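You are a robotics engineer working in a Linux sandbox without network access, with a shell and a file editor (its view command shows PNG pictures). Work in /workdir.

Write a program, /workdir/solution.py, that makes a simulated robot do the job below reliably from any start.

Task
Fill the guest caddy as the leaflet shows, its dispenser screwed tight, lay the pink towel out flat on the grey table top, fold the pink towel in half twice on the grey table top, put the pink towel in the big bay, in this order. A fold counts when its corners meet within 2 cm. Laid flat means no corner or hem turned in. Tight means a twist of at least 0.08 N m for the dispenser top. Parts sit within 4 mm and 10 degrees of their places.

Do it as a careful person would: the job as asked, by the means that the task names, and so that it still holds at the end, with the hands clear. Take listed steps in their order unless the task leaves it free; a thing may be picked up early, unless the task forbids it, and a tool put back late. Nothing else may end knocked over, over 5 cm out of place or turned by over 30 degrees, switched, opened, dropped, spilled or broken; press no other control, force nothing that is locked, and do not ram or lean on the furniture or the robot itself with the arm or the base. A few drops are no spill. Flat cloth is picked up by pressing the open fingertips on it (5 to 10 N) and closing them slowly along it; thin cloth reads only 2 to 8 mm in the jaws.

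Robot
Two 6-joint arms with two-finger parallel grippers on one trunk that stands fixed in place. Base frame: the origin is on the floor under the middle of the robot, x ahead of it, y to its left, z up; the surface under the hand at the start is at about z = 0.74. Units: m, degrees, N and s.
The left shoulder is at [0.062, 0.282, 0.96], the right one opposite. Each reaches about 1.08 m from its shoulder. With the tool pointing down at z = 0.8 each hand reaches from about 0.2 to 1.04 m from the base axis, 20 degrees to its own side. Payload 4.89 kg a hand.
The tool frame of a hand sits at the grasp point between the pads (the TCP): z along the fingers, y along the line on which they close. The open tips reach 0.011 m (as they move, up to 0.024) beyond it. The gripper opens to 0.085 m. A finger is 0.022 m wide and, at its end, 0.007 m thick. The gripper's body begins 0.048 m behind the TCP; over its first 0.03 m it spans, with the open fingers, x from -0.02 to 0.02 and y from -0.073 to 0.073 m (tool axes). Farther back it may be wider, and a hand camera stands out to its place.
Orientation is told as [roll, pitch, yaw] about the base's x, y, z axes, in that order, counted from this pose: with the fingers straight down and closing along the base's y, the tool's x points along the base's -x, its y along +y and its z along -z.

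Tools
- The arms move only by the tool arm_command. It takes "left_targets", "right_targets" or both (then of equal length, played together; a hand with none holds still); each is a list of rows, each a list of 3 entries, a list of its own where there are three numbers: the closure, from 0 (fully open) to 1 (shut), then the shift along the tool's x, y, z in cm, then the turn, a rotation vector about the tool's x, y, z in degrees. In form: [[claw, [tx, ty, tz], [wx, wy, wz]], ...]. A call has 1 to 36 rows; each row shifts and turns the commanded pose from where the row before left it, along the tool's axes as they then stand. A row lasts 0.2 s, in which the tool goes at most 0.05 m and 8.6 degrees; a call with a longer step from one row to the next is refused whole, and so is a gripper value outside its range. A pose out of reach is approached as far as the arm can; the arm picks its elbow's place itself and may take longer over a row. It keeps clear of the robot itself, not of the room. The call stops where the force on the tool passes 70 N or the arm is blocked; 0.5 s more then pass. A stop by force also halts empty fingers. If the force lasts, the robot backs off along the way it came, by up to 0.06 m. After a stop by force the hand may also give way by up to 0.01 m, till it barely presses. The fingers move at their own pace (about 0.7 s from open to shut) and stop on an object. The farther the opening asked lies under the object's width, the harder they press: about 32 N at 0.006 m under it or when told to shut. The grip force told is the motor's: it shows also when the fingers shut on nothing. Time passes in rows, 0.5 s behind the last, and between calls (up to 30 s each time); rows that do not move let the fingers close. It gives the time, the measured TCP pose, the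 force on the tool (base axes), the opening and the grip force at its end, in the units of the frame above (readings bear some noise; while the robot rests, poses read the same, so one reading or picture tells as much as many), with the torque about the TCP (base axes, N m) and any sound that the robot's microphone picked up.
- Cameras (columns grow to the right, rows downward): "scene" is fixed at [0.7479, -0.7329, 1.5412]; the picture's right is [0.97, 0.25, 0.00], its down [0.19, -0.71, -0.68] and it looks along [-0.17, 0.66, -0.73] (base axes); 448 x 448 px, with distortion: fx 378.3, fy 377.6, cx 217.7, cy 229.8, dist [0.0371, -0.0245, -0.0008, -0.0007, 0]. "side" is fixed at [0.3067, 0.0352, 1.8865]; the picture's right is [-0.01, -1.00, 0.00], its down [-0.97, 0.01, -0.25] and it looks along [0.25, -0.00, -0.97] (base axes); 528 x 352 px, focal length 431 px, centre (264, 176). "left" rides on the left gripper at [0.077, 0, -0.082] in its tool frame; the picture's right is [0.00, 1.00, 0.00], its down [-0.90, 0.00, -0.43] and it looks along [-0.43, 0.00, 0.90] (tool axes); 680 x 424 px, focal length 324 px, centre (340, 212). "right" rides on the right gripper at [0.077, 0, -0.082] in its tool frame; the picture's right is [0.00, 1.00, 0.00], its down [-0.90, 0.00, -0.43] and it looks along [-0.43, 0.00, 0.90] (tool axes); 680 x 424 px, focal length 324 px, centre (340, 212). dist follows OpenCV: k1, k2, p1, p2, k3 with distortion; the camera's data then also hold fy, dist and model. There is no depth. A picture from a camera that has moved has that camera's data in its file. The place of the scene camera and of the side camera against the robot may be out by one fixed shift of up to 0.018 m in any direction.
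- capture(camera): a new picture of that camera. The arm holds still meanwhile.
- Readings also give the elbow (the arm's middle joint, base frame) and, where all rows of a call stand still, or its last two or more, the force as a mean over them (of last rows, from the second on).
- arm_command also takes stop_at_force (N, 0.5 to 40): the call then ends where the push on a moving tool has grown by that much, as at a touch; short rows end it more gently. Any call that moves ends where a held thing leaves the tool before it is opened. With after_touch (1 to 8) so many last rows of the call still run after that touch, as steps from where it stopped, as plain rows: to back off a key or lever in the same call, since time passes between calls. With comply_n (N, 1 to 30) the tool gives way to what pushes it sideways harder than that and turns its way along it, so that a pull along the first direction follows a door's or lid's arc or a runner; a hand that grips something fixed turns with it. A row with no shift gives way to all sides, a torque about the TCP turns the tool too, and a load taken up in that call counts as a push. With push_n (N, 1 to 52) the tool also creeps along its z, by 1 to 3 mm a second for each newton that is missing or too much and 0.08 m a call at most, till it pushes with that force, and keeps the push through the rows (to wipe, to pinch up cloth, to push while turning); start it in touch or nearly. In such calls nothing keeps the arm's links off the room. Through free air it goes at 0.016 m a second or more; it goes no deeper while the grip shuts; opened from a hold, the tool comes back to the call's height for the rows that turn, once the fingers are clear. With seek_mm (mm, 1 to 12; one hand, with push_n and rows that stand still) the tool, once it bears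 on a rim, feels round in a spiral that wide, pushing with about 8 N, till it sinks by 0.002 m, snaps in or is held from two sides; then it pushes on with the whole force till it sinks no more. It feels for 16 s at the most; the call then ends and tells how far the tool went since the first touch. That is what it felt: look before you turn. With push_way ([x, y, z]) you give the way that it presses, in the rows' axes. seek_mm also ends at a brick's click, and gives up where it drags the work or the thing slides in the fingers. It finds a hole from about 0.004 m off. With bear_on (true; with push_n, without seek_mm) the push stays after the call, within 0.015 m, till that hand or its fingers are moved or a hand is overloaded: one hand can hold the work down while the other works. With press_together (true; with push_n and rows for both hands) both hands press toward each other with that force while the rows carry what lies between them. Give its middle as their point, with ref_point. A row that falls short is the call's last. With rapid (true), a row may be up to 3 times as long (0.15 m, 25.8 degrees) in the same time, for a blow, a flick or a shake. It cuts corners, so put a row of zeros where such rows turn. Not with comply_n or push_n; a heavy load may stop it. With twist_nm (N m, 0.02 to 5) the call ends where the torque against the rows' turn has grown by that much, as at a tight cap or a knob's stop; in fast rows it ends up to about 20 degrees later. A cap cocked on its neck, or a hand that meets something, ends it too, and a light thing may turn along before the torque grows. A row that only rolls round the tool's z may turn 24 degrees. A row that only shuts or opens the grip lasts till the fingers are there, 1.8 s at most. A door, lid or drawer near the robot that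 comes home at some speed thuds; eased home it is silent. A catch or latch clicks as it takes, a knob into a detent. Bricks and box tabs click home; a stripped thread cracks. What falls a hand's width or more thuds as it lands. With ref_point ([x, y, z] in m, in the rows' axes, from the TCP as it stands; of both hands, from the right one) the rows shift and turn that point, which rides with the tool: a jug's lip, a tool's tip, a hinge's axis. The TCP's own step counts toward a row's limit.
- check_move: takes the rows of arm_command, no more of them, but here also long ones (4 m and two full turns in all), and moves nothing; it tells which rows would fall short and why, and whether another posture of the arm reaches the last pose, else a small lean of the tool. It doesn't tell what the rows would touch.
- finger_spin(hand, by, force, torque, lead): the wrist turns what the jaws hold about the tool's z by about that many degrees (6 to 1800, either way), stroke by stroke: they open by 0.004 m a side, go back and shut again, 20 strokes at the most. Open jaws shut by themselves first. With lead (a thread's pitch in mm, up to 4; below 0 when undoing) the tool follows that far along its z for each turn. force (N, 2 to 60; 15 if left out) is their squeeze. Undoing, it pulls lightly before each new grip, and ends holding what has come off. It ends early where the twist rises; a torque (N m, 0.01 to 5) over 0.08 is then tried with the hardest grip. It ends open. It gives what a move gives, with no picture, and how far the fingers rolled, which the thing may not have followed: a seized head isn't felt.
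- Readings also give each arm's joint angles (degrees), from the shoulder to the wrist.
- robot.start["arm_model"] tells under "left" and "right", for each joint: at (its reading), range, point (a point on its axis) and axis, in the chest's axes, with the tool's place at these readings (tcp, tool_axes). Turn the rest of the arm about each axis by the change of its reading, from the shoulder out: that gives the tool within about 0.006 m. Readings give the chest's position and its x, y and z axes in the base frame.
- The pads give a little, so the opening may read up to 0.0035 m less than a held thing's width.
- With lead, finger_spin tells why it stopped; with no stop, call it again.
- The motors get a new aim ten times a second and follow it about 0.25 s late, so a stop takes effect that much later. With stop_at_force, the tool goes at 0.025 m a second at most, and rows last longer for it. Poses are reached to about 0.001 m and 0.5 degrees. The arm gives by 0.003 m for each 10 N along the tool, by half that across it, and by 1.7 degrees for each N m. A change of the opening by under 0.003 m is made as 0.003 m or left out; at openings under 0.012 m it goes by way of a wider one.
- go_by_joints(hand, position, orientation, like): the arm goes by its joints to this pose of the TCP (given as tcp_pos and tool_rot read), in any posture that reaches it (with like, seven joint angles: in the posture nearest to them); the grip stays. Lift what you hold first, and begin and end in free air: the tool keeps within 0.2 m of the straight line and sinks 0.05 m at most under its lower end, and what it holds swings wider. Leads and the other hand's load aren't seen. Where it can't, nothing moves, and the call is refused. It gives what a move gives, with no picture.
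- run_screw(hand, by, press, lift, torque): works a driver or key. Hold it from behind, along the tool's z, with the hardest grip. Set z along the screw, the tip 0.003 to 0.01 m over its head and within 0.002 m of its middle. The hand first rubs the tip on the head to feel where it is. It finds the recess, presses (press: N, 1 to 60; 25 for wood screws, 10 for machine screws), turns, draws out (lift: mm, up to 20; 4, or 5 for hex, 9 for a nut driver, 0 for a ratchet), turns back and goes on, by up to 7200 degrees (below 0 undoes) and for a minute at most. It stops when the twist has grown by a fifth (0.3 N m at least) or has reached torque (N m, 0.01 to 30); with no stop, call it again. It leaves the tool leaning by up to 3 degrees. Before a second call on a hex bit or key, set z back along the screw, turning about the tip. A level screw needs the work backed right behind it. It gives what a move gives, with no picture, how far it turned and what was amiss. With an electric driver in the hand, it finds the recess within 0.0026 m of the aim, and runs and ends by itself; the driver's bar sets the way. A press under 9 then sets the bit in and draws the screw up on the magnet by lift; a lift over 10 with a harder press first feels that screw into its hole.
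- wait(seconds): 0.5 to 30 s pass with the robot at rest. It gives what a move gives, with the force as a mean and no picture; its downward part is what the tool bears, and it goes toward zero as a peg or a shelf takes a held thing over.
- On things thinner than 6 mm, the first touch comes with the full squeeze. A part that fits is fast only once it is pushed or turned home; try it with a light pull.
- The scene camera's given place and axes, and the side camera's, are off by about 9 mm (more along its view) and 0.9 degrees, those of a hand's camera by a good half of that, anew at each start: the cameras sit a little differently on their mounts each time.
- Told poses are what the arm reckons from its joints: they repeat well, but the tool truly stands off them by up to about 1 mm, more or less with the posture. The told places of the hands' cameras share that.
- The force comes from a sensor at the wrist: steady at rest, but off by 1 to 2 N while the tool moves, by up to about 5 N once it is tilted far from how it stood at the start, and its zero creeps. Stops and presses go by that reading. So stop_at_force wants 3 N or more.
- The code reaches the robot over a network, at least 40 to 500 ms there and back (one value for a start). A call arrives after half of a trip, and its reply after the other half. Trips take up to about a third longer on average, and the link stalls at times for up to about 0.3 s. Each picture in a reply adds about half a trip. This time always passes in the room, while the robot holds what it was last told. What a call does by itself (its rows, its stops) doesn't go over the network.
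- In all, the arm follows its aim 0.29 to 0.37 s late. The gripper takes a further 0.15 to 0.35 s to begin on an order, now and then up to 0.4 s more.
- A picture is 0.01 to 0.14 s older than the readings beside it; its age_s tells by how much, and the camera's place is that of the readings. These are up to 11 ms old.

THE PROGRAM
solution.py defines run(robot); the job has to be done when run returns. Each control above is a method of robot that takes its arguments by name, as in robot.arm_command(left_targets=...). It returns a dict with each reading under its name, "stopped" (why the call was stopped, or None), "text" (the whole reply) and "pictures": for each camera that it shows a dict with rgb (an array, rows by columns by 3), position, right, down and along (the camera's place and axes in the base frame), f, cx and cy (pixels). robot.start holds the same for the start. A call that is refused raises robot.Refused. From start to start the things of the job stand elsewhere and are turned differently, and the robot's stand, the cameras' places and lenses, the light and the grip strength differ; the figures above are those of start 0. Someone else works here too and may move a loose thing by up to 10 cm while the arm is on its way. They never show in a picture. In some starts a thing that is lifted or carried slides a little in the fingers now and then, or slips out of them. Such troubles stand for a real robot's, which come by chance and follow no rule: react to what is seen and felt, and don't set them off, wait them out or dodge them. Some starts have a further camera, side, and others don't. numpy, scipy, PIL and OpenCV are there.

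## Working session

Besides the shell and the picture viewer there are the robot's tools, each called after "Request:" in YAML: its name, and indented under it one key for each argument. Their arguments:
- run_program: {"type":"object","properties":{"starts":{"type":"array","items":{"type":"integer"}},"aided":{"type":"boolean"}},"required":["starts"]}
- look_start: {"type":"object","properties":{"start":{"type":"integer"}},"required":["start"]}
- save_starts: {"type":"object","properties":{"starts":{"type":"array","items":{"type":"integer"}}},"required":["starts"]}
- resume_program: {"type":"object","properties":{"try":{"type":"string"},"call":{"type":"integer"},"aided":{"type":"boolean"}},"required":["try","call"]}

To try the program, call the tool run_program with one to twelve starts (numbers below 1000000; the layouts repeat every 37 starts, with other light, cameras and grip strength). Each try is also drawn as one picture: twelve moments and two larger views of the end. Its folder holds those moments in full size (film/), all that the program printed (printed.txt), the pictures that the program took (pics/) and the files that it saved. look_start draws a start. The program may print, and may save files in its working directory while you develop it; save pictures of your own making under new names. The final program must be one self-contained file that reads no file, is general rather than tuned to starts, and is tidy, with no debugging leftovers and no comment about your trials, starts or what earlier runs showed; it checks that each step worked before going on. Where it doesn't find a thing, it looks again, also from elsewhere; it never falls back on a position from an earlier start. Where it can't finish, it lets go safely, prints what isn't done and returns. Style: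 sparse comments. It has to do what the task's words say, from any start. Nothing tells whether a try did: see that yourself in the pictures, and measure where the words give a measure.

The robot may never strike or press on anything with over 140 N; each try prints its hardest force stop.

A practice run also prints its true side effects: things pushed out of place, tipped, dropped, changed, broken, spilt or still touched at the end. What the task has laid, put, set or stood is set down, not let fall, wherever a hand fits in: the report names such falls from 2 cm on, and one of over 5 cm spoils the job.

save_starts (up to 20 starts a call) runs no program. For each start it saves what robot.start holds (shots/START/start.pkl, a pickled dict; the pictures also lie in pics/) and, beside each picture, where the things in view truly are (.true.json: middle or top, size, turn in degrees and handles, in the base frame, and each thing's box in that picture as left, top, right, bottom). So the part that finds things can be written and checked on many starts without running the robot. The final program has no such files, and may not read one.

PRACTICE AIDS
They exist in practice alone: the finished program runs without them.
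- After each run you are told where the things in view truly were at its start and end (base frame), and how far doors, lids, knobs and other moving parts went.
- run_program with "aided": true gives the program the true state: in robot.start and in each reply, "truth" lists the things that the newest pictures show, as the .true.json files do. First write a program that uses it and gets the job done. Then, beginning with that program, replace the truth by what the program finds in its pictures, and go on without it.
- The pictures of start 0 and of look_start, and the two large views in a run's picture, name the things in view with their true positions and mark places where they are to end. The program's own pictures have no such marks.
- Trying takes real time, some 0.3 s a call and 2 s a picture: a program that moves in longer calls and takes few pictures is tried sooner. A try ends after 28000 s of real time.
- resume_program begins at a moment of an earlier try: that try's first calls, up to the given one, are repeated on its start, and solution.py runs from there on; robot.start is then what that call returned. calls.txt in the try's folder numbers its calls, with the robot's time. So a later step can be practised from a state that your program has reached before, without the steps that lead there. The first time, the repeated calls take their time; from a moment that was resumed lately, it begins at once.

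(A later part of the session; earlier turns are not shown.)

```bash
cd /workdir; cat src/c_view.py src/d_models.py src/d_search.py
```

```text
# Hue (degrees in log chroma against the table), its spread, the least and the most saturation.
COLOURS = {
    'green': (-147, 24, 0.075, 9),
    'yellow': (-84, 11, 0.09, 9),
    'board': (-56, 9, 0.2, 9),
    'wood': (-35, 11, 0.11, 9),
    'pink': (-12, 9, 0.2, 9),
    'metal': (-45, 24, 0.04, 0.3),
    'blue': (150, 25, 0.2, 9),
}


def ramp(x, low, high):
    return np.clip((x - low) / (high - low), 0, 1)


def sample(image, uv):
    """Bilinear values of an image at an array of pixel positions."""
    flat = uv.reshape(-1, 2).astype(np.float32)
    n = len(flat)
    flat = np.resize(flat, (n // 1024 + 1, 1024, 2))
    out = cv2.remap(image, flat, None, cv2.INTER_LINEAR, borderMode=cv2.BORDER_CONSTANT)
    return out.reshape((-1,) + image.shape[2:])[:n].reshape(uv.shape[:-1] + image.shape[2:])


CAMERA = Pose([0.077, 0, -0.082], rot([0, -25.4, 0]) @ rz(90))


class View:
    """One picture of a hand camera; mount is that camera's shared correction."""

    def __init__(self, picture, mount, hand, gap):
        self.told = hand @ CAMERA
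        self.mount, self.hand, self.gap = mount, hand, gap
        self.f, self.centre = picture['f'], vec(picture['cx'] - 0.5, picture['cy'] - 0.5)
        logs = np.log(cv2.GaussianBlur(picture['rgb'].astype(np.float32), (0, 0), 0.7) + 8)
        self.size = logs.shape[1::-1]
        self.light = logs.mean(axis=2)
        chroma = np.dstack([logs[..., 0] - logs[..., 1], logs[..., 2] - logs[..., 1]])
        some = chroma[::3, ::3][(self.light[::3, ::3] > 4.2) & (self.light[::3, ::3] < 5.5)]
        counts = np.histogram2d(*some.T, bins=41, range=[[-0.205, 0.205]] * 2)[0]
        grey = np.unravel_index(cv2.GaussianBlur(counts, (0, 0), 1).argmax(), counts.shape)
        self.chroma = chroma - np.float32(mount.setdefault('grey', (vec(*grey) - 20) * 0.01))
        self.saturation, hue = cv2.cartToPolar(self.chroma[..., 0], self.chroma[..., 1], angleInDegrees=True)
        self.hue, self.burnt = hue, ramp(logs[..., 0], math.log(215), math.log(252))
        self.maps = {}
        self.update()

    def update(self):
        self.pose = self.told @ self.mount['fix']
        self.eye = self.pose.p
        self.clear = np.zeros(self.size[::-1], np.float32)
        self.clear[3:-3, 3:-3] = 1
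        for piece in finger_outlines(self.gap):
            hull = cv2.convexHull(self.project(self.hand(piece)).astype(np.int32))
            cv2.fillConvexPoly(self.clear, hull, 0)
            cv2.polylines(self.clear, [hull], True, 0, 11 if self.mount['known'] else 45)

    def project(self, points, pose=None):
        pose = pose or self.pose
        q = (points - pose.p) @ pose.R
        return q[..., :2] * (self.f / np.maximum(q[..., 2:], 0.01)) + self.centre

    def ground(self, uv, z):
        """Where the rays of these pixels meet the level z."""
        uv = (np.asarray(uv, float) - self.centre) / self.f
        rays = np.concatenate([uv, np.ones_like(uv[..., :1])], axis=-1) @ self.pose.R.T
        return self.eye + rays * ((z - self.eye[2]) / np.minimum(rays[..., 2:], -0.05))

    def colour(self, name):
        if name not in self.maps:
            hue, spread, least, most = COLOURS[name]
            off = np.abs((self.hue - hue + 180) % 360 - 180)
            self.maps[name] = (ramp(off, 1.6 * spread, 0.8 * spread) * ramp(self.saturation, 0.6 * least, 1.4 * least)
                               * ramp(self.saturation, 1.2 * most, 0.8 * most) * ramp(self.light, 3.2, 3.6)).astype(np.float32)
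            if name == 'pink':
                red, blue = self.chroma[..., 0], self.chroma[..., 1]
                self.maps[name][(self.burnt > 0) & (red - blue > 0.14 - 0.095 * self.burnt) & (red > 0.12 - 0.115 * self.burnt)
                                & (np.abs(blue + 0.091) < 0.079)] = 1
        return self.maps[name]

    def features(self, name):
        """Brightness, chroma and the share of one colour, in one image."""
        if (name,) not in self.maps:
            self.maps[name,] = np.dstack([self.light, self.chroma, self.colour(name)])
        return self.maps[name,]

    def ridges(self):
        """For eight directions, how near each pixel is to an edge that faces that way."""
        if 'ridges' not in self.maps:
            image = np.dstack([self.light, 1.5 * cv2.GaussianBlur(self.chroma, (0, 0), 0.8)])
            gx, gy = (cv2.Sobel(image, -1, *d, scale=0.25) for d in ((1, 0), (0, 1)))
            xx, yy, xy = ((a * b).sum(axis=2) for a, b in ((gx, gx), (gy, gy), (gx, gy)))
            power = xx + yy + 1e-9
            strength = power / (power + 0.1 ** 2) * self.clear
            maps = []
            for a in np.arange(8) * np.pi / 4:
                facing = (((xx - yy) * math.cos(a) + 2 * xy * math.sin(a)) / power).clip(0) ** 2
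                maps.append(cv2.blur(cv2.dilate(strength * facing, np.ones((3, 3), np.uint8)), (3, 3)))
            self.maps['ridges'] = np.array(maps)
        return self.maps['ridges']

    def sees(self, points):
        return sample(self.clear, self.project(points)) > 0.9


def finger_outlines(gap):
    """Convex outlines of what the gripper's own camera sees of it, in tool axes."""
    tip, y = tip_reach(gap), gap / 2
    pieces = []
    for s in (-1, 1):
        pad = [(y, tip), (y + 0.008, tip), (y + 0.014, tip - 0.02), (y, tip - 0.04), (y + 0.018, tip - 0.04)]
        link = [(y, tip - 0.038), (y + 0.022, tip - 0.038), (0.075, -0.055), (max(0, y - 0.025), -0.055)]
        pieces.append(np.array([(x, s * a, z) for x in (-0.011, 0.011) for a, z in pad]))
        pieces.append(np.array([(x, s * a, z) for x in (-0.016, 0.016) for a, z in link]))
    return pieces


def ring(radius, z=0.0, x=0.0, y=0.0, n=28):
    a = np.arange(n) * 2 * np.pi / n
    return np.c_[x + radius * np.cos(a), y + radius * np.sin(a), np.full(n, z)]


def frame(hx, hy, z=0.0, r=0.0, x=0.0, y=0.0):
    """A rectangle of half sizes hx, hy with corners of radius r, anticlockwise."""
    out = []
    for k, (sx, sy) in enumerate(((1, 1), (-1, 1), (-1, -1), (1, -1))):
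        for a in np.linspace(90 * k, 90 * k + 90, 4 if r else 1):
            out.append(vec(x + sx * (hx - r), y + sy * (hy - r), z) + r * heading(a))
    return np.array(out)


def resample(loop, spacing, along=(0, 0, 0)):
    """Points and tangents on a closed polyline, evenly spaced as seen along a direction."""
    closed = np.vstack([loop, loop[:1]])
    steps = np.diff(closed, axis=0)
    lengths = np.linalg.norm(steps - np.outer(steps @ along, along), axis=1) + 1e-9
    ends = np.cumsum(lengths)
    n = max(6, int(ends[-1] / spacing))
    s = (np.arange(n) + 0.5) * ends[-1] / n
    k = np.searchsorted(ends, s)
    tangents = steps[k] / lengths[k, None]
    return closed[k + 1] - tangents * (ends[k] - s)[:, None], tangents


class Shape:
    """A thing as convex pieces, with rims (loop, step in brightness outward) on its top."""

    def __init__(self, colour, pieces, rims=(), spacing=0.003, trust=1.0):
        self.colour, self.spacing, self.trust = colour, spacing, trust
        self.pieces = [np.vstack(p) for p in pieces]
        self.points = np.vstack(self.pieces)
        self.low, self.high = self.points.min(axis=0), self.points.max(axis=0)
        self.middle = self.points.mean(axis=0)
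        self.planes = [np.unique(ConvexHull(p).equations.round(5), axis=0) for p in self.pieces]
        self.rims = [resample(loop, spacing) + (step,) for loop, step in rims]

    def distance(self, points):
        """About how near the nearest of these points (own axes) comes."""
        near = points[((points > self.low - 0.03) & (points < self.high + 0.03)).all(axis=1)]
        if not len(near):
            return 0.03
        return min((near @ planes[:, :3].T + planes[:, 3]).max(axis=1).min() for planes in self.planes)

    def hides(self, points, eye):
        """Which points (own axes) lie behind the shape as seen from the eye."""
        hidden = np.zeros(len(points), bool)
        for planes in self.planes:
            start = points @ planes[:, :3].T + planes[:, 3] + 0.0006
            slope = (eye - points) @ planes[:, :3].T
            t = -start / np.where(np.abs(slope) < 1e-9, 1e-9, slope)
            enter = np.where(slope < 0, t, 0).max(axis=1)
            hidden |= np.maximum(enter, 0) < np.minimum(np.where(slope >= 0, t, 1).min(axis=1), 1)
        return hidden

    def edges(self, view, pose):
        """Visible edge points (own axes), their outward normals in the picture, and their kind."""
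        eye = pose.inverse()(view.eye)
        found = []
        for piece in self.pieces:
            order = cv2.convexHull(view.project(pose(piece)).astype(np.float32), returnPoints=False)[:, 0]
            points, tangents = resample(piece[order], self.spacing, unit(eye - piece[0]))
            found.append((points, tangents, np.full(len(points), 2)))
        for points, tangents, step in self.rims:
            if eye[2] - points[0, 2] > 0.25 * norm(eye - points[0]):
                found.append((points, -tangents, np.full(len(points), step)))
        points, tangents, kinds = (np.concatenate(x) for x in zip(*found))
        uv = view.project(pose(points))
        along = view.project(pose(points + tangents * 0.001)) - uv
        normals = along[:, ::-1] * [1, -1] / (np.linalg.norm(along, axis=1, keepdims=True) + 1e-9)
        keep = (sample(view.clear, uv) > 0.9) & ~self.hides(points, eye)
        return points[keep], uv[keep], normals[keep], kinds[keep]


def match_edges(shape, pose, view, reach, others=()):
    """For each visible edge point of the model, the best edge in the picture within reach pixels."""
    points, uv, normals, kinds = shape.edges(view, pose)
    for other, place in others:
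        back = place.inverse()
        keep = ~other.hides(back(pose(points)), back(view.eye))
        points, uv, normals, kinds = points[keep], uv[keep], normals[keep], kinds[keep]
    if len(points) < 4:
        return None
    zoom = max(1.0, 0.24 / norm(pose(points[0]) - view.eye))
    wide, reach = reach > 10, reach * zoom
    t = np.arange(-2 * math.ceil(reach) - 2, 2 * math.ceil(reach) + 3) * 0.5
    line = uv[:, None] + normals[:, None] * t[:, None]
    side = normals[:, None, ::-1] * [1.2, -1.2]
    image = view.features(shape.colour)
    profile = (sample(image, line + side) + sample(image, line - side)) / 2
    step, t = profile[:, 4:] - profile[:, :-4], t[2:-2]
    polarity = np.where(np.abs(kinds) == 1, kinds, 0)[:, None]
    light = np.where(polarity != 0, np.maximum(step[..., 0] * polarity, 0), np.abs(step[..., 0]))
    outline = (kinds == 2)[:, None]
    strength = (np.where(outline, 0.5, 1) * light + 1.5 * np.hypot(step[..., 1], step[..., 2])
                - np.where(outline, 0.3, 0) * step[..., 3]).clip(0)
    if wide:
        strength = (-0.5 * step[..., 3] * outline).clip(0)
    strength *= sample(view.clear, line[:, 2:-2]) > 0.9
    best = (np.sqrt(strength) * np.exp(-0.5 * (t / (1.2 * reach)) ** 2)).argmax(axis=1).clip(1, len(t) - 2)
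    rows = np.arange(len(best))
    for _ in range(2):
        best = (best + np.array([strength[rows, best + d] for d in (-1, 0, 1)]).argmax(axis=0) - 1).clip(1, len(t) - 2)
    a, b, c = (strength[rows, best + d] for d in (-1, 0, 1))
    offset = t[best] + 0.5 * (0.5 * (a - c) / np.minimum(a - 2 * b + c, -1e-6)).clip(-1, 1)
    trust = np.where(kinds == 2, shape.trust, 1)
    return points, uv + normals * offset[:, None], normals / zoom, b ** 2 / (b ** 2 + 0.1 ** 2) * trust, offset / zoom, trust


def fit(shape, pose, views, reaches, loose, others=(), axes=np.eye(3), mount=None):
    """Move a model until its edges lie on those of the pictures.

    loose is the pose's expected error along and about the axes; with mount, that camera's place is fitted too.
    """
    scale = np.array(tuple(loose) + ((0.005,) * 3 + (0.6,) * 3 if mount else ()))
    middle = pose(shape.middle)
    first = mount['fix'] if mount else None

    def unpack(x):
        x = x * scale
        turn = rot(axes @ x[3:6])
        moved = Pose(middle + turn @ (pose.p - middle) + axes @ x[:3], turn @ pose.R)
        return moved, first @ Pose(x[6:9], rot(x[9:])) if mount else None

    def residuals(x, matches):
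        moved, fix = unpack(x)
        return np.concatenate([((v.project(moved(m[0]), v.told @ fix if v.mount is mount else None) - m[1]) * m[2]).sum(1)
                               for v, m in matches])

    x = np.zeros(len(scale))
    for reach in reaches:
        matches = [(v, match_edges(shape, unpack(x)[0], v, reach, others)) for v in views]
        matches = [(v, m) for v, m in matches if m]
        if not matches:
            break
        weight = np.concatenate([m[3] for _, m in matches])
        r = residuals(x, matches)
        J = np.array([residuals(x + 0.01 * e, matches) - r for e in np.eye(len(x))]).T / 0.01
        dx = np.zeros(len(x))
        for _ in range(5):
            w = 0.25 * weight / (1 + ((r + J @ dx) / (0.3 * reach)) ** 2) ** 2 / max(1, reach / 3) ** 2
            dx = -np.linalg.solve(J.T @ (J * w[:, None]) + np.eye(len(x)), J.T @ (w * r) + x)
        x = x + dx
        if mount:
            mount['fix'] = unpack(x)[1]
            for v in views:
                v.update()
    return unpack(x)[0]


def support(shape, pose, views, others=()):
    """The share of the model's visible edges that the pictures bear out."""
    matches = [m for m in (match_edges(shape, pose, v, 2, others) for v in views) if m]
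    if not matches:
        return 0.0
    weight, offset, trust = (np.concatenate([m[k] for m in matches]) for k in (3, 4, 5))
    return float((weight * np.exp(-0.5 * offset ** 2)).sum() / (trust.sum() + 8))


# Models stand on z = 0 with their long side along x. The pump's z = 0 is its collar's lower edge, x its spout.
WELL_Y, FLOOR = 0.0967, 0.006
WELL_X = {'bottle': 0.0944, 'jar': 0.0141, 'holder': -0.0769}
BAY_Y = -0.0442


def block(hx, hy, low, high, r=0.0, bevel=0.0, y=0.0):
    levels = [(low, bevel), (low + 0.3 * bevel, 0.3 * bevel), (low + bevel, 0),
              (high - bevel, 0), (high - 0.3 * bevel, 0.3 * bevel), (high, bevel)]
    return [frame(hx - d, hy - d, z, r and max(r - d, 0.0005), y=y) for z, d in (levels if bevel else levels[::5])]


def rod(radius, low, high, x=0.0, y=0.0, n=28):
    return [ring(radius, z, x, y, n) for z in (low, high)]


CADDY = Shape('wood', [block(0.13, 0.0958, 0, 0.0293, y=-0.0442), block(0.13, 0.046, 0, 0.0153, y=0.094)],
              [(frame(0.1235, 0.0893, 0.0293, y=-0.0442), 0),
               (frame(0.0265, 0.0265, 0.0153, x=WELL_X['bottle'], y=WELL_Y), 0),
               (ring(0.0285, 0.0153, WELL_X['jar'], WELL_Y), 0),
               (frame(0.0435, 0.0295, 0.0153, x=WELL_X['holder'], y=WELL_Y), 0)], 0.008)
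WALLS = Shape('wood', [block(0.13, 0.046, 0, 0.0153, y=0.094), block(0.13, 0.14, 0, FLOOR)]
              + [block(0.13, 0.0035, 0, 0.0293, y=y) for y in (-0.1365, 0.0481)]
              + [[p + (x, 0, 0) for p in block(0.0035, 0.0958, 0, 0.0293, y=-0.0442)] for x in (-0.1265, 0.1265)])
EASEL = Shape('metal', [[np.array([(x, y, z) for y in (-0.21, 0.21) for x, z in ((0, 0), (0.153, 0.265), (0.2, 0))])]])
BOARD = Shape('board', [block(0.16, 0.085, 0, 0.0085)], spacing=0.006)
POST = Shape('board', [rod(0.011, 0, 0.085, 0.1, 0.045, 12)])
SPOUT = [p @ rot([0, 90, 0]).T + [0, 0, 0.0377] for p in rod(0.0031, 0.005, 0.032, n=10)]
SHAPES = {
    'bottle': Shape('green', [block(0.025, 0.025, 0, 0.0797, 0.005, 0.005), rod(0.0119, 0.078, 0.091)],
                    [(ring(0.0119, 0.091), -1), (ring(0.0085, 0.091), 1)], trust=0.7),
    'pump': Shape('metal', [rod(0.0159, 0, 0.0167, n=20), rod(0.0041, 0.016, 0.032, n=10), rod(0.0096, 0.0315, 0.0428, n=16),
                            SPOUT, rod(0.0028, -0.0607, 0.001, n=10)], spacing=0.0025),
    'jar': Shape('green', [rod(0.027, 0, 0.06)], [(ring(0.027, 0.06), -1), (ring(0.0234, 0.06), 1)], trust=0.7),
    'lid': Shape('wood', [rod(0.0269, 0.0074, 0.0134), rod(0.0073, 0.0124, 0.029, n=16), rod(0.022, 0, 0.008)],
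                 [(ring(0.025, 0.0134), 0), (ring(0.0058, 0.029), 0)]),
    'holder': Shape('green', [block(0.0418, 0.0278, 0, 0.022, 0.0074)], [(frame(0.0388, 0.0248, 0.022, 0.0045), 1)]),
    'soap': Shape('yellow', [block(0.0353, 0.0214, 0, 0.03, 0.006, 0.005)]),
}
# The ways a part may lie: its turn from upright, and the yaw after which it looks the same.
RESTS = {
    'bottle': [((0, 0, 0), 90), ((0, 90, 0), 360)],
    'pump': [((103, 0, 0), 360), ((-103, 0, 0), 360)],
    'jar': [((0, 0, 0), 1), ((0, 90, 0), 360)],
    'lid': [((0, 0, 0), 1)],
    'holder': [((0, 0, 0), 180)],
    'soap': [((0, 0, 0), 180), ((90, 0, 0), 180)],
}

MIDDLE = {'bottle': 0.045, 'pump': 0.012, 'jar': 0.03, 'lid': 0.012, 'holder': 0.011, 'soap': 0.015}


def lattice(low, high, step):
    xs, ys = (np.arange(a, b + 1e-9, step) for a, b in zip(low, high))
    return np.dstack(np.meshgrid(xs, ys, indexing='ij'))


def colour_map(views, colour, cells, z):
    """The mean share of a colour that the views show at these places on the level z."""
    points = np.dstack([cells, np.full(cells.shape[:2], z)])
    total, weight = 0, 0.3
    for v in views:
        uv = v.project(points)
        w = sample(v.clear, uv) * ((v.eye[2] - z) / np.linalg.norm(points - v.eye, axis=2)) ** 4
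        total, weight = total + w * sample(v.colour(colour), uv), weight + w
    return np.float32(total / weight)


def peaks(heat, cells, apart, least, most):
    heat, found = heat.copy(), []
    while len(found) < most and heat.max() > least:
        found.append(cells[np.unravel_index(heat.argmax(), heat.shape)])
        heat[np.linalg.norm(cells - found[-1], axis=2) < apart] = 0
    return found


def best_views(views, p, n):
    """The views that show the place p and its surroundings best."""
    around = p + np.vstack([ring(0.04, n=8), ring(0.015, 0.03, n=4)])
    rated = [(v.sees(around).mean() ** 2 * unit(v.eye - p)[2] / norm(v.eye - p), k) for k, v in enumerate(views)]
    return [views[k] for rate, k in sorted(rated, reverse=True)[:n] if rate > 0.3]


def slide(shape, pose, views, shifts):
    """How well the model's edges and colour fit the pictures at each of these shifts."""
    total, count = np.zeros(len(shifts)), 30
    middle = pose(shape.middle)
    for v in views:
        _, uv, normals, kinds = shape.edges(v, pose)
        moves = v.project(middle + shifts) - v.project(middle)
        width, height = v.size
        base = np.rint(moves) @ [1, width]

        def look(image, places, layer=0):
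            index = (np.rint(places) @ [1, width] + layer * width * height)[None] + base[:, None]
            return image.take(index.astype(int), mode='clip').sum(axis=1)

        facing = np.rint(np.arctan2(normals[:, 1], normals[:, 0]) * 8 / np.pi) % 8
        uv_out, out = uv[kinds == 2], 3 * normals[kinds == 2]
        colour = v.colour(shape.colour)
        total += look(v.ridges(), uv, facing) + 0.5 * (look(colour, uv_out - out) - look(colour, uv_out + out))
        count += len(uv)
    return total / count


def guesses(name, spot, views, span=0.027):
    """Likely poses of a part near a spot, with their scores."""
    shape, found = SHAPES[name], []
    shifts = lattice((-span, -span), (span, span), 0.003).reshape(-1, 2) @ np.eye(2, 3)
    for turn, period in RESTS[name]:
        best = (0, None)
        for yaw in range(0, period, 10):
            R = rz(yaw) @ rot(turn)
            z = TABLE + 0.004 - (shape.points @ R[2]).min()
            pose = Pose(at(spot - R[:2, 2] * MIDDLE[name], z), R)
            scores = slide(shape, pose, views, shifts)
            if scores.max() > best[0]:
                best = (scores.max(), Pose(pose.p + shifts[scores.argmax()], R))
        if best[1]:
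            found.append(best)
    return found


def find_slab(views, shape, low, high):
    """The rough pose of the caddy or the board, from its colour."""
    cells = lattice(low, high, 0.005)
    share = colour_map(views, shape.colour, cells, TABLE + 0.7 * shape.high[2])
    best = (0.3, None)
    for yaw in range(-24, 25, 3):
        beyond = (np.abs(lattice((-0.22, -0.22), (0.22, 0.22), 0.005) @ rz(yaw)[:2, :2]) - shape.high[:2]).max(axis=2)
        inside, outside = (beyond < 0) & (beyond > -0.05), (beyond > 0) & (beyond < 0.025)
        heat = cv2.filter2D(share, -1, inside / inside.sum() - outside / outside.sum(), borderType=cv2.BORDER_CONSTANT)
        if heat.max() > best[0]:
            best = (heat.max(), Pose(at(cells[np.unravel_index(heat.argmax(), heat.shape)], TABLE), rz(yaw)))
    return best[1]


def find_leaflet(views, low, high):
    """The middle of the leaflet's foot, from the bright margin along its foot and sides."""
    feet = lattice(low, high, 0.006).reshape(-1, 2) @ np.eye(2, 3) + TABLE * UP
    slope = vec(0.5, 0, 0.866)
    edge = [(vec(0, y, 0), slope * 0.005, vec(-0.006, 0, 0)) for y in np.linspace(-0.19, 0.19, 12)]
    edge += [(slope * d + (0, s * 0.21, 0), vec(0, -s * 0.005, 0), vec(0, s * 0.007, 0))
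             for s in (-1, 1) for d in (0.02, 0.05, 0.08, 0.11)]
    pairs = np.array([(p + inward, p + outward) for p, inward, outward in edge])
    best = (0.25, None)
    for yaw in np.arange(-21, 22, 3):
        total, count = 0, 8
        for v in views:
            uv = v.project(feet[:, None, None] + pairs @ rz(yaw).T)
            light, seen = sample(v.light, uv), sample(v.clear, uv).min(axis=2)
            pale = sample(v.saturation, uv[:, :, 0]) < 0.15
            total = total + (seen * pale * ramp(light[..., 0] - light[..., 1], 0.02, 0.15)).sum(axis=1)
            count = count + 0.5 * seen.sum(axis=1) + 3
        scores = total / count
        if scores.max() > best[0]:
            best = (scores.max(), Pose(feet[scores.argmax()] - 0.005 * heading(yaw), rz(yaw)))
    return best[1]


def polish(name, pose, views, others=()):
    """Fit a part freely; the pump, which leans in many ways, from several first poses."""
    shape, starts = SHAPES[name], [pose]
    if name == 'pump' and pose.tilt > 60:
        across = unit(np.cross(UP, pose.R[:, 2]))
        starts += [Pose(pose.p, rot(across * a) @ pose.R @ rz(b)) for a, b in ((-14, 0), (16, 0), (0, 20), (0, -20))]
    fits = [fit(shape, q, views, (7, 5, 4, 3, 2), (0.008, 0.008, 0.005, 8, 8, 10), others) for q in starts]
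    return max(((support(shape, q, views, others), q) for q in fits), key=lambda f: f[0])


def fit_resting(name, pose, views, level, others=()):
    """Fit a part on the assumption that it rests on a level surface."""
    shape = SHAPES[name]
    for reaches in ((8, 6, 4), (3, 2)):
        if name == 'pump':
            R = rot(unit(np.cross(UP, pose.R[:, 2])) * (102.7 - pose.tilt)) @ pose.R
            low = (shape.pieces[0] @ R[2]).min()
            axes, loose = np.c_[unit(at(R[:, 2], 0)), unit(np.cross(UP, R[:, 2])), UP], (0.005, 0.005, 0.0005, 2, 0.7, 6)
            R = max((R @ rz(a) for a in range(-24, 25, 8)), key=lambda Q: support(shape, Pose(pose.p, Q), views[-1:]))
        else:
            k = np.abs(pose.R[2]).argmax()
            axis = pose.R[:, k] * np.sign(pose.R[2, k])
            R = rot(unit(np.cross(axis, UP)) * angle(axis, UP)) @ pose.R
            low = (shape.points @ R[2]).min()
            axes, loose = np.eye(3), (0.005, 0.005, 0.0005, 0.3, 0.3, 6)
        p = pose(0, 0, MIDDLE[name]) - R[:, 2] * MIDDLE[name]
        pose = fit(shape, Pose(at(p, level - low), R), views, reaches, loose, others, axes)
    return support(shape, pose, views, others), pose
```

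```bash
cd /workdir; cat src/e_room.py
```

```text
def gripper_cloud(gap):
    """Points on the outside of a gripper with its camera and wrist, in tool axes."""
    tip, y = tip_reach(gap), gap / 2
    heights = vec(0, 6, 13, 21, 29, 37, 44, 51, 60) / 1000
    outer = y + np.interp(heights, [0, 0.018, 0.037, 0.048], [0.0075, 0.011, 0.02, 0.033])
    points = [(x * (1 + 6 * h), s * b, tip - h) for h, o in zip(heights, outer) for b in (y, (y + o) / 2, o)
              for x in (-0.011, 0, 0.011) for s in (-1, 1)]
    points += [(x, b, -0.048) for x in (-0.02, 0, 0.02) for b in np.linspace(-y - 0.03, y + 0.03, 9)]
    points += [(x, b, z) for x in (-0.02, 0.02) for b in (-0.07, 0.07) for z in (-0.062, -0.08)]
    points += [(x, b, z) for x in (0.055, 0.08, 0.105) for b in (-0.025, 0, 0.025) for z in (-0.068, -0.105)]
    return np.vstack([points] + [ring(r, z, n=14) for r, z in ((0.04, -0.078), (0.045, -0.12), (0.05, -0.17), (0.06, -0.24))])


class Room:
    """What is known to stand on the table."""

    def __init__(self):
        self.caddy = self.board = self.leaflet = None
        self.parts = {}
        self.cells = lattice((0.1, -1.0), (1.1, 0.6), 0.005)
        self.cloth = np.zeros(self.cells.shape[:2], np.float32)

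    def map_cloth(self, views):
        self.cloth[:] = 0
        for colour, top in (('pink', 0.04), ('blue', 0.11)):
            mask = np.uint8(colour_map(views, colour, self.cells, TABLE + 0.012) > 0.45)
            inside = cv2.distanceTransform(mask, cv2.DIST_L2, 3) * 0.005
            self.cloth = np.maximum(self.cloth, np.minimum(top, inside * (0.4 + 8 * top)))

    def solids(self, skip=None):
        fixed = [(WALLS, self.caddy), (BOARD, self.board), (POST, self.board), (EASEL, self.leaflet)]
        return [s for s in fixed if s[1]] + [(SHAPES[n], p) for n, p in self.parts.items() if n != skip]

    def near(self, name, p):
        """The things close to p that may hide the part there."""
        return [(s, q) for s, q in self.solids(name) if s not in (EASEL, BOARD) and s.distance(q.inverse()(p[None])) < 0.029]

    def clearance(self, points, skip=None):
        """The least distance of the points from anything; cloth counts as soft."""
        heap = sample(self.cloth, ((points[:, :2] - self.cells[0, 0]) / 0.005)[:, ::-1])
        soft = np.where(heap > 0.003, 0.006 + 0.25 * (points[:, 2] - TABLE - heap), 1)
        soft = np.maximum(soft, points[:, 2] - TABLE - heap)
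        return min([points[:, 2].min() - TABLE, soft.min()]
                   + [shape.distance(pose.inverse()(points)) for shape, pose in self.solids(skip)])

    def goal(self, name):
        """Where a part belongs."""
        if name in WELL_X:
            return self.caddy @ Pose([WELL_X[name], WELL_Y, FLOOR])
        under, height = SEATS[name]
        return Pose(at(self.parts[under].p, TABLE + FLOOR + height), rz(self.parts[under].yaw) if name == 'soap' else np.eye(3))

    def in_bay(self, name):
        p = self.caddy.inverse()(self.parts[name](0, 0, MIDDLE[name]))
        return abs(p[0]) < 0.125 and abs(p[1] - BAY_Y) < 0.09


SEATS = {'pump': ('bottle', 0.085), 'lid': ('jar', 0.0526), 'soap': ('holder', 0.003)}
SAME_AFTER = {'bottle': 90, 'pump': 45, 'jar': 30, 'lid': 30, 'holder': 180, 'soap': 180}
# Where the jaws may close: middle, bearings of the closing line, width, how far the tips may pass the middle, cost.
ROUND, SQUARE, ACROSS, ALONG = range(0, 360, 15), range(0, 360, 90), (90, 270), (0, 180)
GRIPS = {
    'bottle': [((0, 0, 0.058), SQUARE, 0.05, (0.016, 0.006), 0), ((0, 0, 0.042), SQUARE, 0.05, (0.014,), 0.1),
               ((0, 0, 0.0865), ROUND, 0.0238, (0.004,), 2)],
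    'pump': [((0, 0, 0.0083), ROUND, 0.0318, (0.009, 0.005), 0), ((0, 0, 0.037), ROUND, 0.0192, (0.005,), 2.5)],
    'jar': [((0, 0, 0.04), ROUND, 0.054, (0.012, 0), 0)],
    'lid': [((0, 0, 0.021), ROUND, 0.0146, (0.0045,), 0)],
    'holder': [((x, 0, 0.016), ACROSS, 0.0556, (0.009, 0.0035), 40 * abs(x)) for x in (0, -0.012, 0.012, -0.024, 0.024)]
              + [((0, y, 0.016), ACROSS, 0.003, (0.007,), 3) for y in (-0.0263, 0.0263)],
    'soap': [((x, 0, 0.02), ACROSS, 0.0428, (0.011, 0.004, -0.002), 40 * abs(x)) for x in (0, -0.01, 0.01, -0.02, 0.02)]
            + [((0, 0, 0.02), ALONG, 0.0706, (0.011,), 2)],
}


class Grasp:
    """A hold on a part (the tool in the part's axes), and where the part is to go in it."""

    def __init__(self, hold, width, cost):
        self.hold, self.width, self.cost = hold, width, cost
        self.opening = self.goal = None


def grasps(hand, name, pose):
    back = pose.inverse()
    for middle, bearings, width, depths, cost in GRIPS[name]:
        for y in (pose.R @ heading(b) for b in bearings):
            if abs(y[2]) > 0.55:
                continue
            for lean in (0, -12, 12, -25, 25, -38, 38, -48, 48):
                z = rot(y * lean) @ unit(y * y[2] - UP)
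                R = np.c_[np.cross(y, z), y, z]
                turned = abs(wrap(yaw_of(R) - hand.swing(pose.p) / 2))
                for k, depth in enumerate(depths):
                    hold = back @ Pose(pose(middle) + z * (depth - tip_reach(width)), R)
                    yield Grasp(hold, width, cost + 0.5 * k + 0.025 * angle(z, -UP) + 2 * abs(y[2]) + (turned / 130) ** 2)


def tightness(clearance, enough):
    return 3 * max(0, 1 - clearance / enough) ** 2 + 20 * (clearance < 0.0005)


def plan_grasp(room, hand, other, name, goals, avoid=()):
    """The best hold that takes the part from where it is to one of the goals (pose, cost)."""
    pose, shape = room.parts[name], SHAPES[name]
    best, least = None, 30
    for g in sorted(grasps(hand, name, pose), key=lambda g: g.cost):
        if g.cost + min(extra for _, extra in goals) >= least:
            break
        start = pose @ g.hold
        options = []
        for goal, extra in goals:
            end = goal @ g.hold
            lean = angle(end.R[:, 2], -UP)
            if lean < 60:
                options.append((extra + 0.015 * lean + abs(wrap(yaw_of(end.R) - yaw_of(start.R))) / 300
                                + (wrap(yaw_of(end.R) - hand.swing(end.p) / 2) / 130) ** 2, goal))
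        options.sort(key=lambda o: o[0])
        cost = g.cost + sum(3 for a in avoid if angle(a.hold.R[:, 1], g.hold.R[:, 1]) % 160 < 20)
        if not options or cost + options[0][0] >= least:
            continue
        fits = []
        for spare in (0.016, 0.009):
            opening = min(max(g.width + spare, 0.02), 0.085)
            cloud = gripper_cloud(opening)
            own = shape.distance(g.hold(cloud))
            around = min(room.clearance(start(cloud), name), room.clearance(start(gripper_cloud(g.width)), name))
            fits.append((tightness(around, 0.007) + tightness(own, 0.003) + 60 * (0.016 - spare), opening))
        extra, g.opening = min(fits)
        cost += extra
        if cost + options[0][0] >= least or not (hand.reaches(start) and hand.reaches(start + 0.1 * UP)):
            continue
        for extra, goal in options:
            end = goal @ g.hold
            if cost + extra >= least:
                break
            extra += tightness(min(room.clearance(end(gripper_cloud(g.width + w)), name) for w in (0, 0.008)), 0.003)
            apart = norm((end(0, 0, -0.24) - other)[:2]) > 0.24
            if cost + extra < least and apart and hand.reaches(end) and hand.reaches(end + 0.08 * UP):
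                best, least, g.goal = g, cost + extra, goal
    if best:
        best.cost = least
    return best
```

```bash
cd /workdir; cat src/f_job.py; ls runs tools
```

```text
ORDER = ('bottle', 'pump', 'jar', 'lid', 'holder', 'soap')
SURE = {'bottle': 0.42, 'pump': 0.4, 'jar': 0.55, 'lid': 0.42, 'holder': 0.5, 'soap': 0.55}
FLAT = (1e-5, 1e-3, 1e-3)


def aimed(target, R, distance):
    """The tool pose with these axes whose camera looks at the target."""
    return Pose(target - R @ CAMERA(0, 0, distance), R)


class Job:
    """Looking and moving, for all the steps."""

    def __init__(self, robot):
        self.robot, self.body, self.room = robot, Body(robot), Room()
        self.hands = self.left, self.right = self.body.left, self.body.right
        keep_start(robot)  #D

    def look(self, hand):
        reply = self.robot.capture(camera=hand.side)
        keep(self, hand, reply)  #D
        return View(reply['pictures'][hand.side], hand.mount, hand.pose, hand.gap)

    def other(self, hand):
        return self.left if hand is self.right else self.right

    def rest(self, hand):
        """Where a hand waits while the other one works."""
        y = self.room.caddy.p[1] + (0.22 if hand is self.left else -0.72)
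        return Pose([max(self.room.caddy.p[0] - 0.03, 0.45), y, 1.02], tool())

    def route(self, hand, goal, claw=None):
        """Way points up, across and down to a pose, as low as is safe."""
        cloud, skip = gripper_cloud(max(hand.gap, 0.0852 * (1 - (hand.claw if claw is None else claw)))), None
        if hand.held:
            skip, grip = hand.held
            cloud = np.vstack([cloud, grip(SHAPES[skip].points[::2])])
        steps = hand.sweep(hand.pose, goal, np.linspace(0, 1, 13))
        far = norm((goal.p - hand.p)[:2]) > 0.12
        for level in np.arange(min(hand.p[2], goal.p[2]), 1.2, 0.015):
            way = [Pose(at(q.p, max(q.p[2], level)), q.R) for q in steps]
            if all(self.room.clearance(q(cloud), skip) > 0.014 and (not far or q(cloud)[:, 2].min() > TABLE + 0.07) for q in way[1:-1]):
                break
        return [(q.p, q.R, claw) for q in (way[0], way[4], way[8], way[12], goal)]

    def move(self, goals):
        """Take one or both hands to poses; an idle hand that is not at its rest goes there."""
        for hand in (self.left, self.right):
            if hand not in goals and norm(hand.p - self.rest(hand).p) > 0.02 and not hand.held:
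                goals[hand] = (self.rest(hand), 0.0)
        stop = self.body.play({hand: self.route(hand, *goal) for hand, goal in goals.items()})
        if stop:
            raise Failed(f'the arm stopped on its way ({stop})')

    def view(self, hand, target, distance=0.24, yaw=0.0):
        for pitch, more in ((10, 0), (22, 0), (-8, 0), (25, 0.08), (38, 0.08), (-22, 0.05)):
            pose = aimed(target, tool(yaw, pitch), distance + more)
            if hand.reaches(pose) and self.room.clearance(pose(gripper_cloud(0.085))) > 0.02:
                self.move({hand: (pose, 0.0)})
                return self.look(hand)
        return None

    def survey(self):
        """Find the caddy, the board and the leaflet, and fit each camera's mount on the first two."""
        room, hands = self.room, (self.left, self.right)
        views = {h: [] for h in hands}
        for x in (0.5, 0.62, 0.42):
            self.body.play({h: [(at(h.p, 1.1),), (vec(x, y, 1.14), tool(0, 18), 0.0)] for h, y in zip(hands, (0.25, -0.35))})
            for h in hands:
                views[h].append(self.look(h))
            room.caddy = find_slab(views[self.left], CADDY, (0.15, -0.1), (0.9, 0.6))
            room.board = find_slab(views[self.right], BOARD, (0.15, -0.8), (0.9, -0.05))
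            if room.caddy and room.board:
                break
        else:
            raise Failed('the caddy or the board is not to be seen')
        for yaw, ahead in ((65, 0.03), (0, 0.12), (-65, 0.03)):
            R = tool(yaw, 14)
            self.body.play({h: [(q.p, q.R)] for h, q in ((self.left, aimed(room.caddy(ahead, 0, 0) + heading(yaw) * 0.02, R, 0.42)),
                                                         (self.right, aimed(room.board(ahead, 0, 0), R, 0.42)))})
            for h in hands:
                views[h].append(self.look(h))
        room.caddy, room.board = (fit(shape, pose, views[h], (20, 12, 6, 4, 3, 2, 2), (0.01, 0.01) + FLAT + (3,), mount=h.mount)
                                  for h, shape, pose in zip(hands, (CADDY, BOARD), (room.caddy, room.board)))
        for h in hands:
            h.mount['known'] = True
            for v in views[h]:
                v.update()
        middle = (room.caddy.p + room.board.p)[:2] / 2
        room.leaflet = find_leaflet([views[h][k] for h in hands for k in (0, -2)], middle + (0.15, -0.1), middle + (0.35, 0.17))
        room.map_cloth(views[self.right] + views[self.left][:1])
        log('survey', room.caddy.p, room.caddy.yaw, support(CADDY, room.caddy, views[self.left]), room.board.p, support(BOARD, room.board, views[self.right]), room.leaflet and room.leaflet.p, [(h.mount['fix'].p * 1000).round(1).tolist() for h in hands])  #D
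        return views[self.right]

    def search(self, name, views, around, radius):
        """Find a part anywhere within the radius; returns whether it was found."""
        room, shape = self.room, SHAPES[name]
        cells = lattice(around[:2] - radius, around[:2] + radius, 0.004)
        heat = cv2.GaussianBlur(colour_map(views, shape.colour, cells, TABLE + (0.05 if name == 'jar' else 0.025)), (0, 0), 2.5 if name == 'pump' else 4)
        places = np.dstack([cells, np.zeros_like(heat)])
        heat[places[..., 0] < min(room.caddy.p[0], room.board.p[0]) - 0.21] = 0
        if room.leaflet:
            behind = room.leaflet.inverse()(places)
            heat[(behind[..., 0] > -0.01) & (np.abs(behind[..., 1]) < 0.22)] = 0
        taken = [(n, p(0, 0, MIDDLE[n])) for n, p in room.parts.items() if n != name]
        for _, p in taken:
            heat[np.linalg.norm(cells - p[:2], axis=2) < 0.028] = 0
        found = []
        for spot in peaks(heat, cells, 0.045, 0.08, 4 if name == 'soap' else 7):
            near = best_views(views, at(spot, TABLE + 0.02), 3)
            found += [(score, pose, near) for score, pose in guesses(name, spot, near)]
        best = (SURE[name], None)
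        for _, pose, near in sorted(found, key=lambda f: -f[0])[:5]:
            pose = fit(shape, pose, near, (7, 5, 3, 2), (0.01, 0.01, 0.005, 8, 8, 10))
            score = support(shape, pose, near)
            if score > best[0] and all(norm((pose(0, 0, MIDDLE[name]) - p)[:2]) > 0.025 for _, p in taken):
                best = (score, pose)
        if best[1]:
            room.parts[name] = best[1]
        log('search', name, best[0], best[1] and err(name, best[1]))  #D
        return best[1] is not None

    def refit(self, name, views, loose=(0.005, 0.005, 0.003, 4, 4, 6)):
        """Check a part's known pose against new pictures; returns whether they bear it out."""
        shape, old = SHAPES[name], self.room.parts[name]
        others = self.room.near(name, old(0, 0, MIDDLE[name]))
        pose = fit(shape, old, views, (8, 5, 3, 2), loose, others)
        score = min(support(shape, pose, [v], others) for v in views[-1:])
        log('refit', name, len(views), score, err(name, pose))  #D
        if score < 0.75 * SURE[name]:
            return False
        self.room.parts[name] = pose
        return True

    def track_caddy(self, view):
        room = self.room
        others = [(SHAPES[n], p) for n, p in room.parts.items() if norm(p.p - room.caddy.p) < 0.25]
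        pose = fit(CADDY, room.caddy, [view], (6, 4, 2), (0.003, 0.003) + FLAT + (1,), others)
        log('caddy', (pose.p - room.caddy.p)[:2] * 1000, pose.yaw, support(CADDY, pose, [view], others), err('caddy', pose))  #D
        room.caddy = pose


class Filling(Job):
    def fill(self):
        views = self.survey()
        for name in ('lid', 'soap', 'jar', 'holder', 'bottle', 'pump'):
            self.search(name, views, self.room.board.p, 0.34)
        for name in ORDER:
            self.install(name)

    def install(self, name):
        self.tried = []
        for _ in range(8):
            try:
                if self.advance(name):
                    return
            except Failed as trouble:
                print(f'{name}: {trouble}')
                log('FAILED', name, trouble)  #D
                self.back_off()
        raise Failed(f'the {name} could not be fitted')

    def back_off(self):
        for hand in (self.left, self.right):
            if hand.held:
                raise Failed('still holding')
            if hand.p[2] < 0.9:
                self.body.go(hand, (hand.p - 0.06 * hand.R[:, 2],), (at(hand.p - 0.06 * hand.R[:, 2], 0.93),))

    def advance(self, name):
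        """Bring a part one carry nearer to its place; returns whether it is there."""
        room = self.room
        hand, views = self.sight(name)
        pose = room.parts[name]
        stage = room.caddy(0, BAY_Y - 0.015, FLOOR)
        upright = [rz(room.caddy.yaw + a) for a in range(0, 360, SAME_AFTER[name])]
        goals = []
        if hand is self.left and (name == 'pump' or pose.tilt < 30):
            home = room.goal(name)
            goals += [(Pose(home.p, home.R @ rz(a)), 0) for a in range(0, 360, SAME_AFTER[name])]
        elif name != 'pump':
            goals += [(Pose(stage, R), 0) for R in upright]
        if pose.tilt > 30 and (hand is self.right or not room.in_bay(name)):
            for spin in (0, 180) if name == 'pump' else range(0, 360, 90):
                R = rz(room.caddy.yaw) @ rot([-103 if name == 'pump' else -90, 0, 0]) @ rz(spin)
                p = room.caddy(-0.03, BAY_Y, FLOOR) - R[:, 2] * (0 if name == 'pump' else MIDDLE[name])
                goals.append((Pose(at(p, stage[2] - (SHAPES[name].points @ R[2]).min()), R), 3))
        grasp = self.pick(hand, name, goals, views)
        final = hand is self.left and norm(grasp.goal.p - room.goal(name).p) < 0.02
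        self.put(hand, name, grasp, final)
        if final and name == 'pump':
            self.screw()
        return final and self.confirm(name)

    def hand_for(self, name):
        p = self.room.parts[name].p
        return self.left if p[1] > self.room.caddy.p[1] - 0.14 else self.right

    def sight(self, name):
        """Look at a part from close by; returns the hand that is to take it, and its pictures."""
        room = self.room
        if name in room.parts:
            hand, spot = self.hand_for(name), room.parts[name](0, 0, MIDDLE[name])
            views = [self.view(hand, spot)]
            if views[0] and self.refit(name, views):
                return hand, views
            views = [v for v in views + [self.view(hand, spot, 0.36, a) for a in (40, -40)] if v]
            if self.search(name, views, spot, 0.2) and hand is self.hand_for(name):
                return hand, best_views(views, room.parts[name].p, 2)
        raise Failed('it is not to be seen')

    def pick(self, hand, name, goals, views):
        room, shape = self.room, SHAPES[name]
        for _ in range(3):
            before = room.parts[name]
            grasp = plan_grasp(room, hand, self.rest(self.other(hand)).p, name, goals, self.tried)
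            if not grasp:
                raise Failed('no way to take it')
            start = before @ grasp.hold
            log('plan', name, hand.side, grasp.cost, 'w', grasp.width, grasp.opening, 'yaw', round(yaw_of(start.R)), 'lean', round(angle(start.R[:, 2], -UP)), 'goal tilt', round(grasp.goal.tilt))  #D
            back = tip_reach(grasp.opening) - start.inverse()(before(shape.points))[:, 2].min() + 0.025
            self.move({hand: (start + -min(back, 0.09) * start.R[:, 2], claw_for(grasp.opening))})
            views = views[-1:] + [self.look(hand)]
            if not self.refit(name, views):
                raise Failed('it is no longer there')
            if norm((room.parts[name] @ grasp.hold).p - start.p) < 0.006:
                break
        start = room.parts[name] @ grasp.hold
        z = start.R[:, 2]
        above = start.p - z * ((start.p - hand.p) @ z - 0.005)
        stop = self.body.go(hand, (above, start.R), (start.p,), step=0.005, stop_at_force=6)
        show(self.body, 'down', hand, start.p)  #D
        if stop and (start.p - hand.p) @ z > 0.005:
            self.tried.append(grasp)
            raise Failed('the fingers met something on the way down')
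        self.body.go(hand, (None, None, 1.0))
        show(self.body, 'shut', hand)  #D
        if not -0.005 < hand.gap - grasp.width < 0.005:
            self.tried.append(grasp)
            self.body.go(hand, (None, None, claw_for(grasp.opening)))
            raise Failed('the grip missed')
        grip = hand.pose.inverse() @ room.parts[name]
        hand.held = (name, grip + (0, (grasp.hold.inverse().p - grip.p)[1], 0))
        return grasp

    def feel_grip(self, hand, width):
        if hand.gap < width - 0.008:
            name, grip = hand.held
            self.room.parts[name], hand.held = hand.pose @ grip, None
            raise Failed('it slipped from the fingers')

    def put(self, hand, name, grasp, final):
        room, shape = self.room, SHAPES[name]
        goal = grasp.goal
        depth = {'pump': 0.068, 'lid': 0.008, 'soap': 0.02}.get(name, 0.01) if final else 0.003
        self.body.go(hand, (hand.p + 0.025 * UP,), step=0.02)
        show(self.body, 'lifted', hand)  #D
        self.feel_grip(hand, grasp.width)
        try:
            self.move({hand: (goal @ hand.held[1].inverse() + (depth + 0.025) * UP,)})
        finally:
            self.feel_grip(hand, grasp.width)
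        view = self.look(hand)
        carried = fit(shape, hand.pose @ hand.held[1], [view], (10, 6, 4, 2), (0.003, 0.0005, 0.002, 0.7, 4, 0.7), axes=hand.R)
        log('in hand', name, support(shape, carried, [view]), (hand.pose.inverse()(carried(0, 0, MIDDLE[name])) - hand.held[1](0, 0, MIDDLE[name])) * 1000, rotvec(hand.R.T @ carried.R @ hand.held[1].R.T).round(1), err(name, carried))  #D
        room.parts[name] = carried
        hand.held = (name, hand.pose.inverse() @ carried)
        if final:
            was = room.goal(name)
            self.track_caddy(view)
            if name in SEATS:
                self.refit(SEATS[name][0], [view], (0.002, 0.002, 0.0003, 0.3, 0.3, 2))
            goal = room.goal(name) @ was.inverse() @ goal
        end = goal @ hand.held[1].inverse()
        self.body.go(hand, (end.p + (depth + 0.006) * UP, end.R), step=0.02)
        sink = 0.008 if name == 'pump' and final else 0.002
        way = [(end.p + h * UP, end.R) for h in np.r_[np.arange(depth + 0.002, 0.008, -0.004), np.arange(0.006, -sink - 0.001, -0.002)]]
        self.body.go(hand, *way, stop_at_force=4)
        show(self.body, 'put ' + name, hand, end.p)  #D
        room.parts[name] = hand.pose @ hand.held[1]
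        if hand.p[2] - end.p[2] > 0.005 and final:
            self.body.go(hand, (None,), push_n=8, seek_mm=5)
            show(self.body, 'seek', hand, end.p); log(self.body.reply['text'][:300])  #D
        room.parts[name], hand.held = hand.pose @ hand.held[1], None
        self.body.go(hand, (None, None, claw_for(max(grasp.width + 0.01, 0.02))))
        self.body.go(hand, (hand.p - 0.05 * hand.R[:, 2],), step=0.025)

    def screw(self):
        hand, room = self.left, self.room
        for k in range(3):
            pose = room.parts['pump']
            view = self.view(hand, pose(0, 0, 0.01), 0.2)
            self.refit('pump', [view], (0.002, 0.002, 0.003, 3, 3, 10))
            pose = room.parts['pump']
            yaw = min((wrap(pose.yaw + a) for a in (0, 180)), key=lambda y: -y if y < 150 else 999)
            p = at(room.parts['bottle'].p, pose.p[2] + 0.002 + tip_reach(0.032))
            self.move({hand: (Pose(p + 0.05 * UP, tool(yaw)), claw_for(0.05))})
            self.body.go(hand, (p, tool(yaw)), step=0.005, stop_at_force=6)
            self.body.go(hand, (None, None, 1.0))
            show(self.body, 'regrip', hand, p)  #D
            for j in range(int((yaw + 170) // 60)):
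                reply = self.body.call('arm_command', left_targets=[[1.0, [0, 0, 0], [0, 0, 10]]] * 6, push_n=4, twist_nm=0.15)
                show(self.body, 'twist', hand); log('   ', hand.torque, hand.q, reply['text'][:200] if j == 0 or reply['stopped'] else '')  #D
                if reply['stopped']:
                    break
            turned = yaw_of(hand.R) - yaw
            room.parts['pump'] = Pose(pose.p, rz(turned) @ pose.R)
            self.body.go(hand, (None, None, claw_for(0.05)))
            self.body.go(hand, (hand.p + 0.06 * UP,))
            if reply['stopped']:
                break

    def confirm(self, name):
        view = self.view(self.left, self.room.parts[name](0, 0, MIDDLE[name]), 0.22)
        self.track_caddy(view)
        self.refit(name, [view], (0.003, 0.003, 0.002, 3, 3, 4))
        pose, goal = self.room.parts[name], self.room.goal(name)
        log('confirm', name, (pose.p - goal.p) * 1000, pose.tilt, pose.yaw, TRUTH.get(NAMES[name]))  #D
        return True
runs:
003_start1
004_start0
005_start0
006_start16
006_start17
006_start26
006_start27
007_start0
007_start1
007_start12
007_start13
007_start15
007_start17
007_start2
007_start25
007_start27
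007_start28
007_start34
007_start4
008_start0
008_start1
008_start12
008_start15
008_start28
008_start34
010_start100
010_start101
010_start16
010_start17
010_start26
010_start27
010_start53
010_start54
010_start63
010_start64
010_start90
010_start91
011_start100
011_start101
011_start16
011_start17
011_start26
011_start27
011_start53
011_start54
011_start63
011_start64
011_start90
011_start91
013_start107
013_start128
013_start16
013_start165
013_start17
013_start202
013_start33
013_start53
013_start54
013_start70
013_start90
013_start91
014_start107
015_start54
016_start107
017_start107
018_start107
019_start107
020_start107
020_start128
020_start16
020_start165
020_start17
020_start202
020_start33
020_start53
020_start54
020_start70
020_start90
020_start91
021_start107
021_start128
021_start16
021_start165
021_start17
021_start202
021_start33
021_start53
021_start54
021_start70
021_start90
021_start91
022_start107
022_start128
022_start16
022_start165
022_start17
022_start202
022_start33
022_start53
022_start54
022_start70
022_start90
022_start91
023_start107
023_start128
023_start16
023_start165
023_start17
023_start202
023_start33
023_start53
023_start54
023_start70
023_start90
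023_start91
024_start107
024_start128
024_start16
024_start165
024_start17
024_start202
024_start33
024_start53
024_start54
024_start70
024_start90
024_start91

tools:
build.sh
data.py
dev.py
k.sh
mock.py
mont.py
pinches.py
revive.py
startsmap.py
t_caddy.py
t_corner.py
t_corner2.py
t_dims.py
t_find.py
t_miss.py
t_outline.py
t_p.py
t_parts.py
t_plan.py
t_pump.py
tc.py
tf.py
tl.sh
tp.py
tq.py
tq2.py
tr.py
tv.py
```

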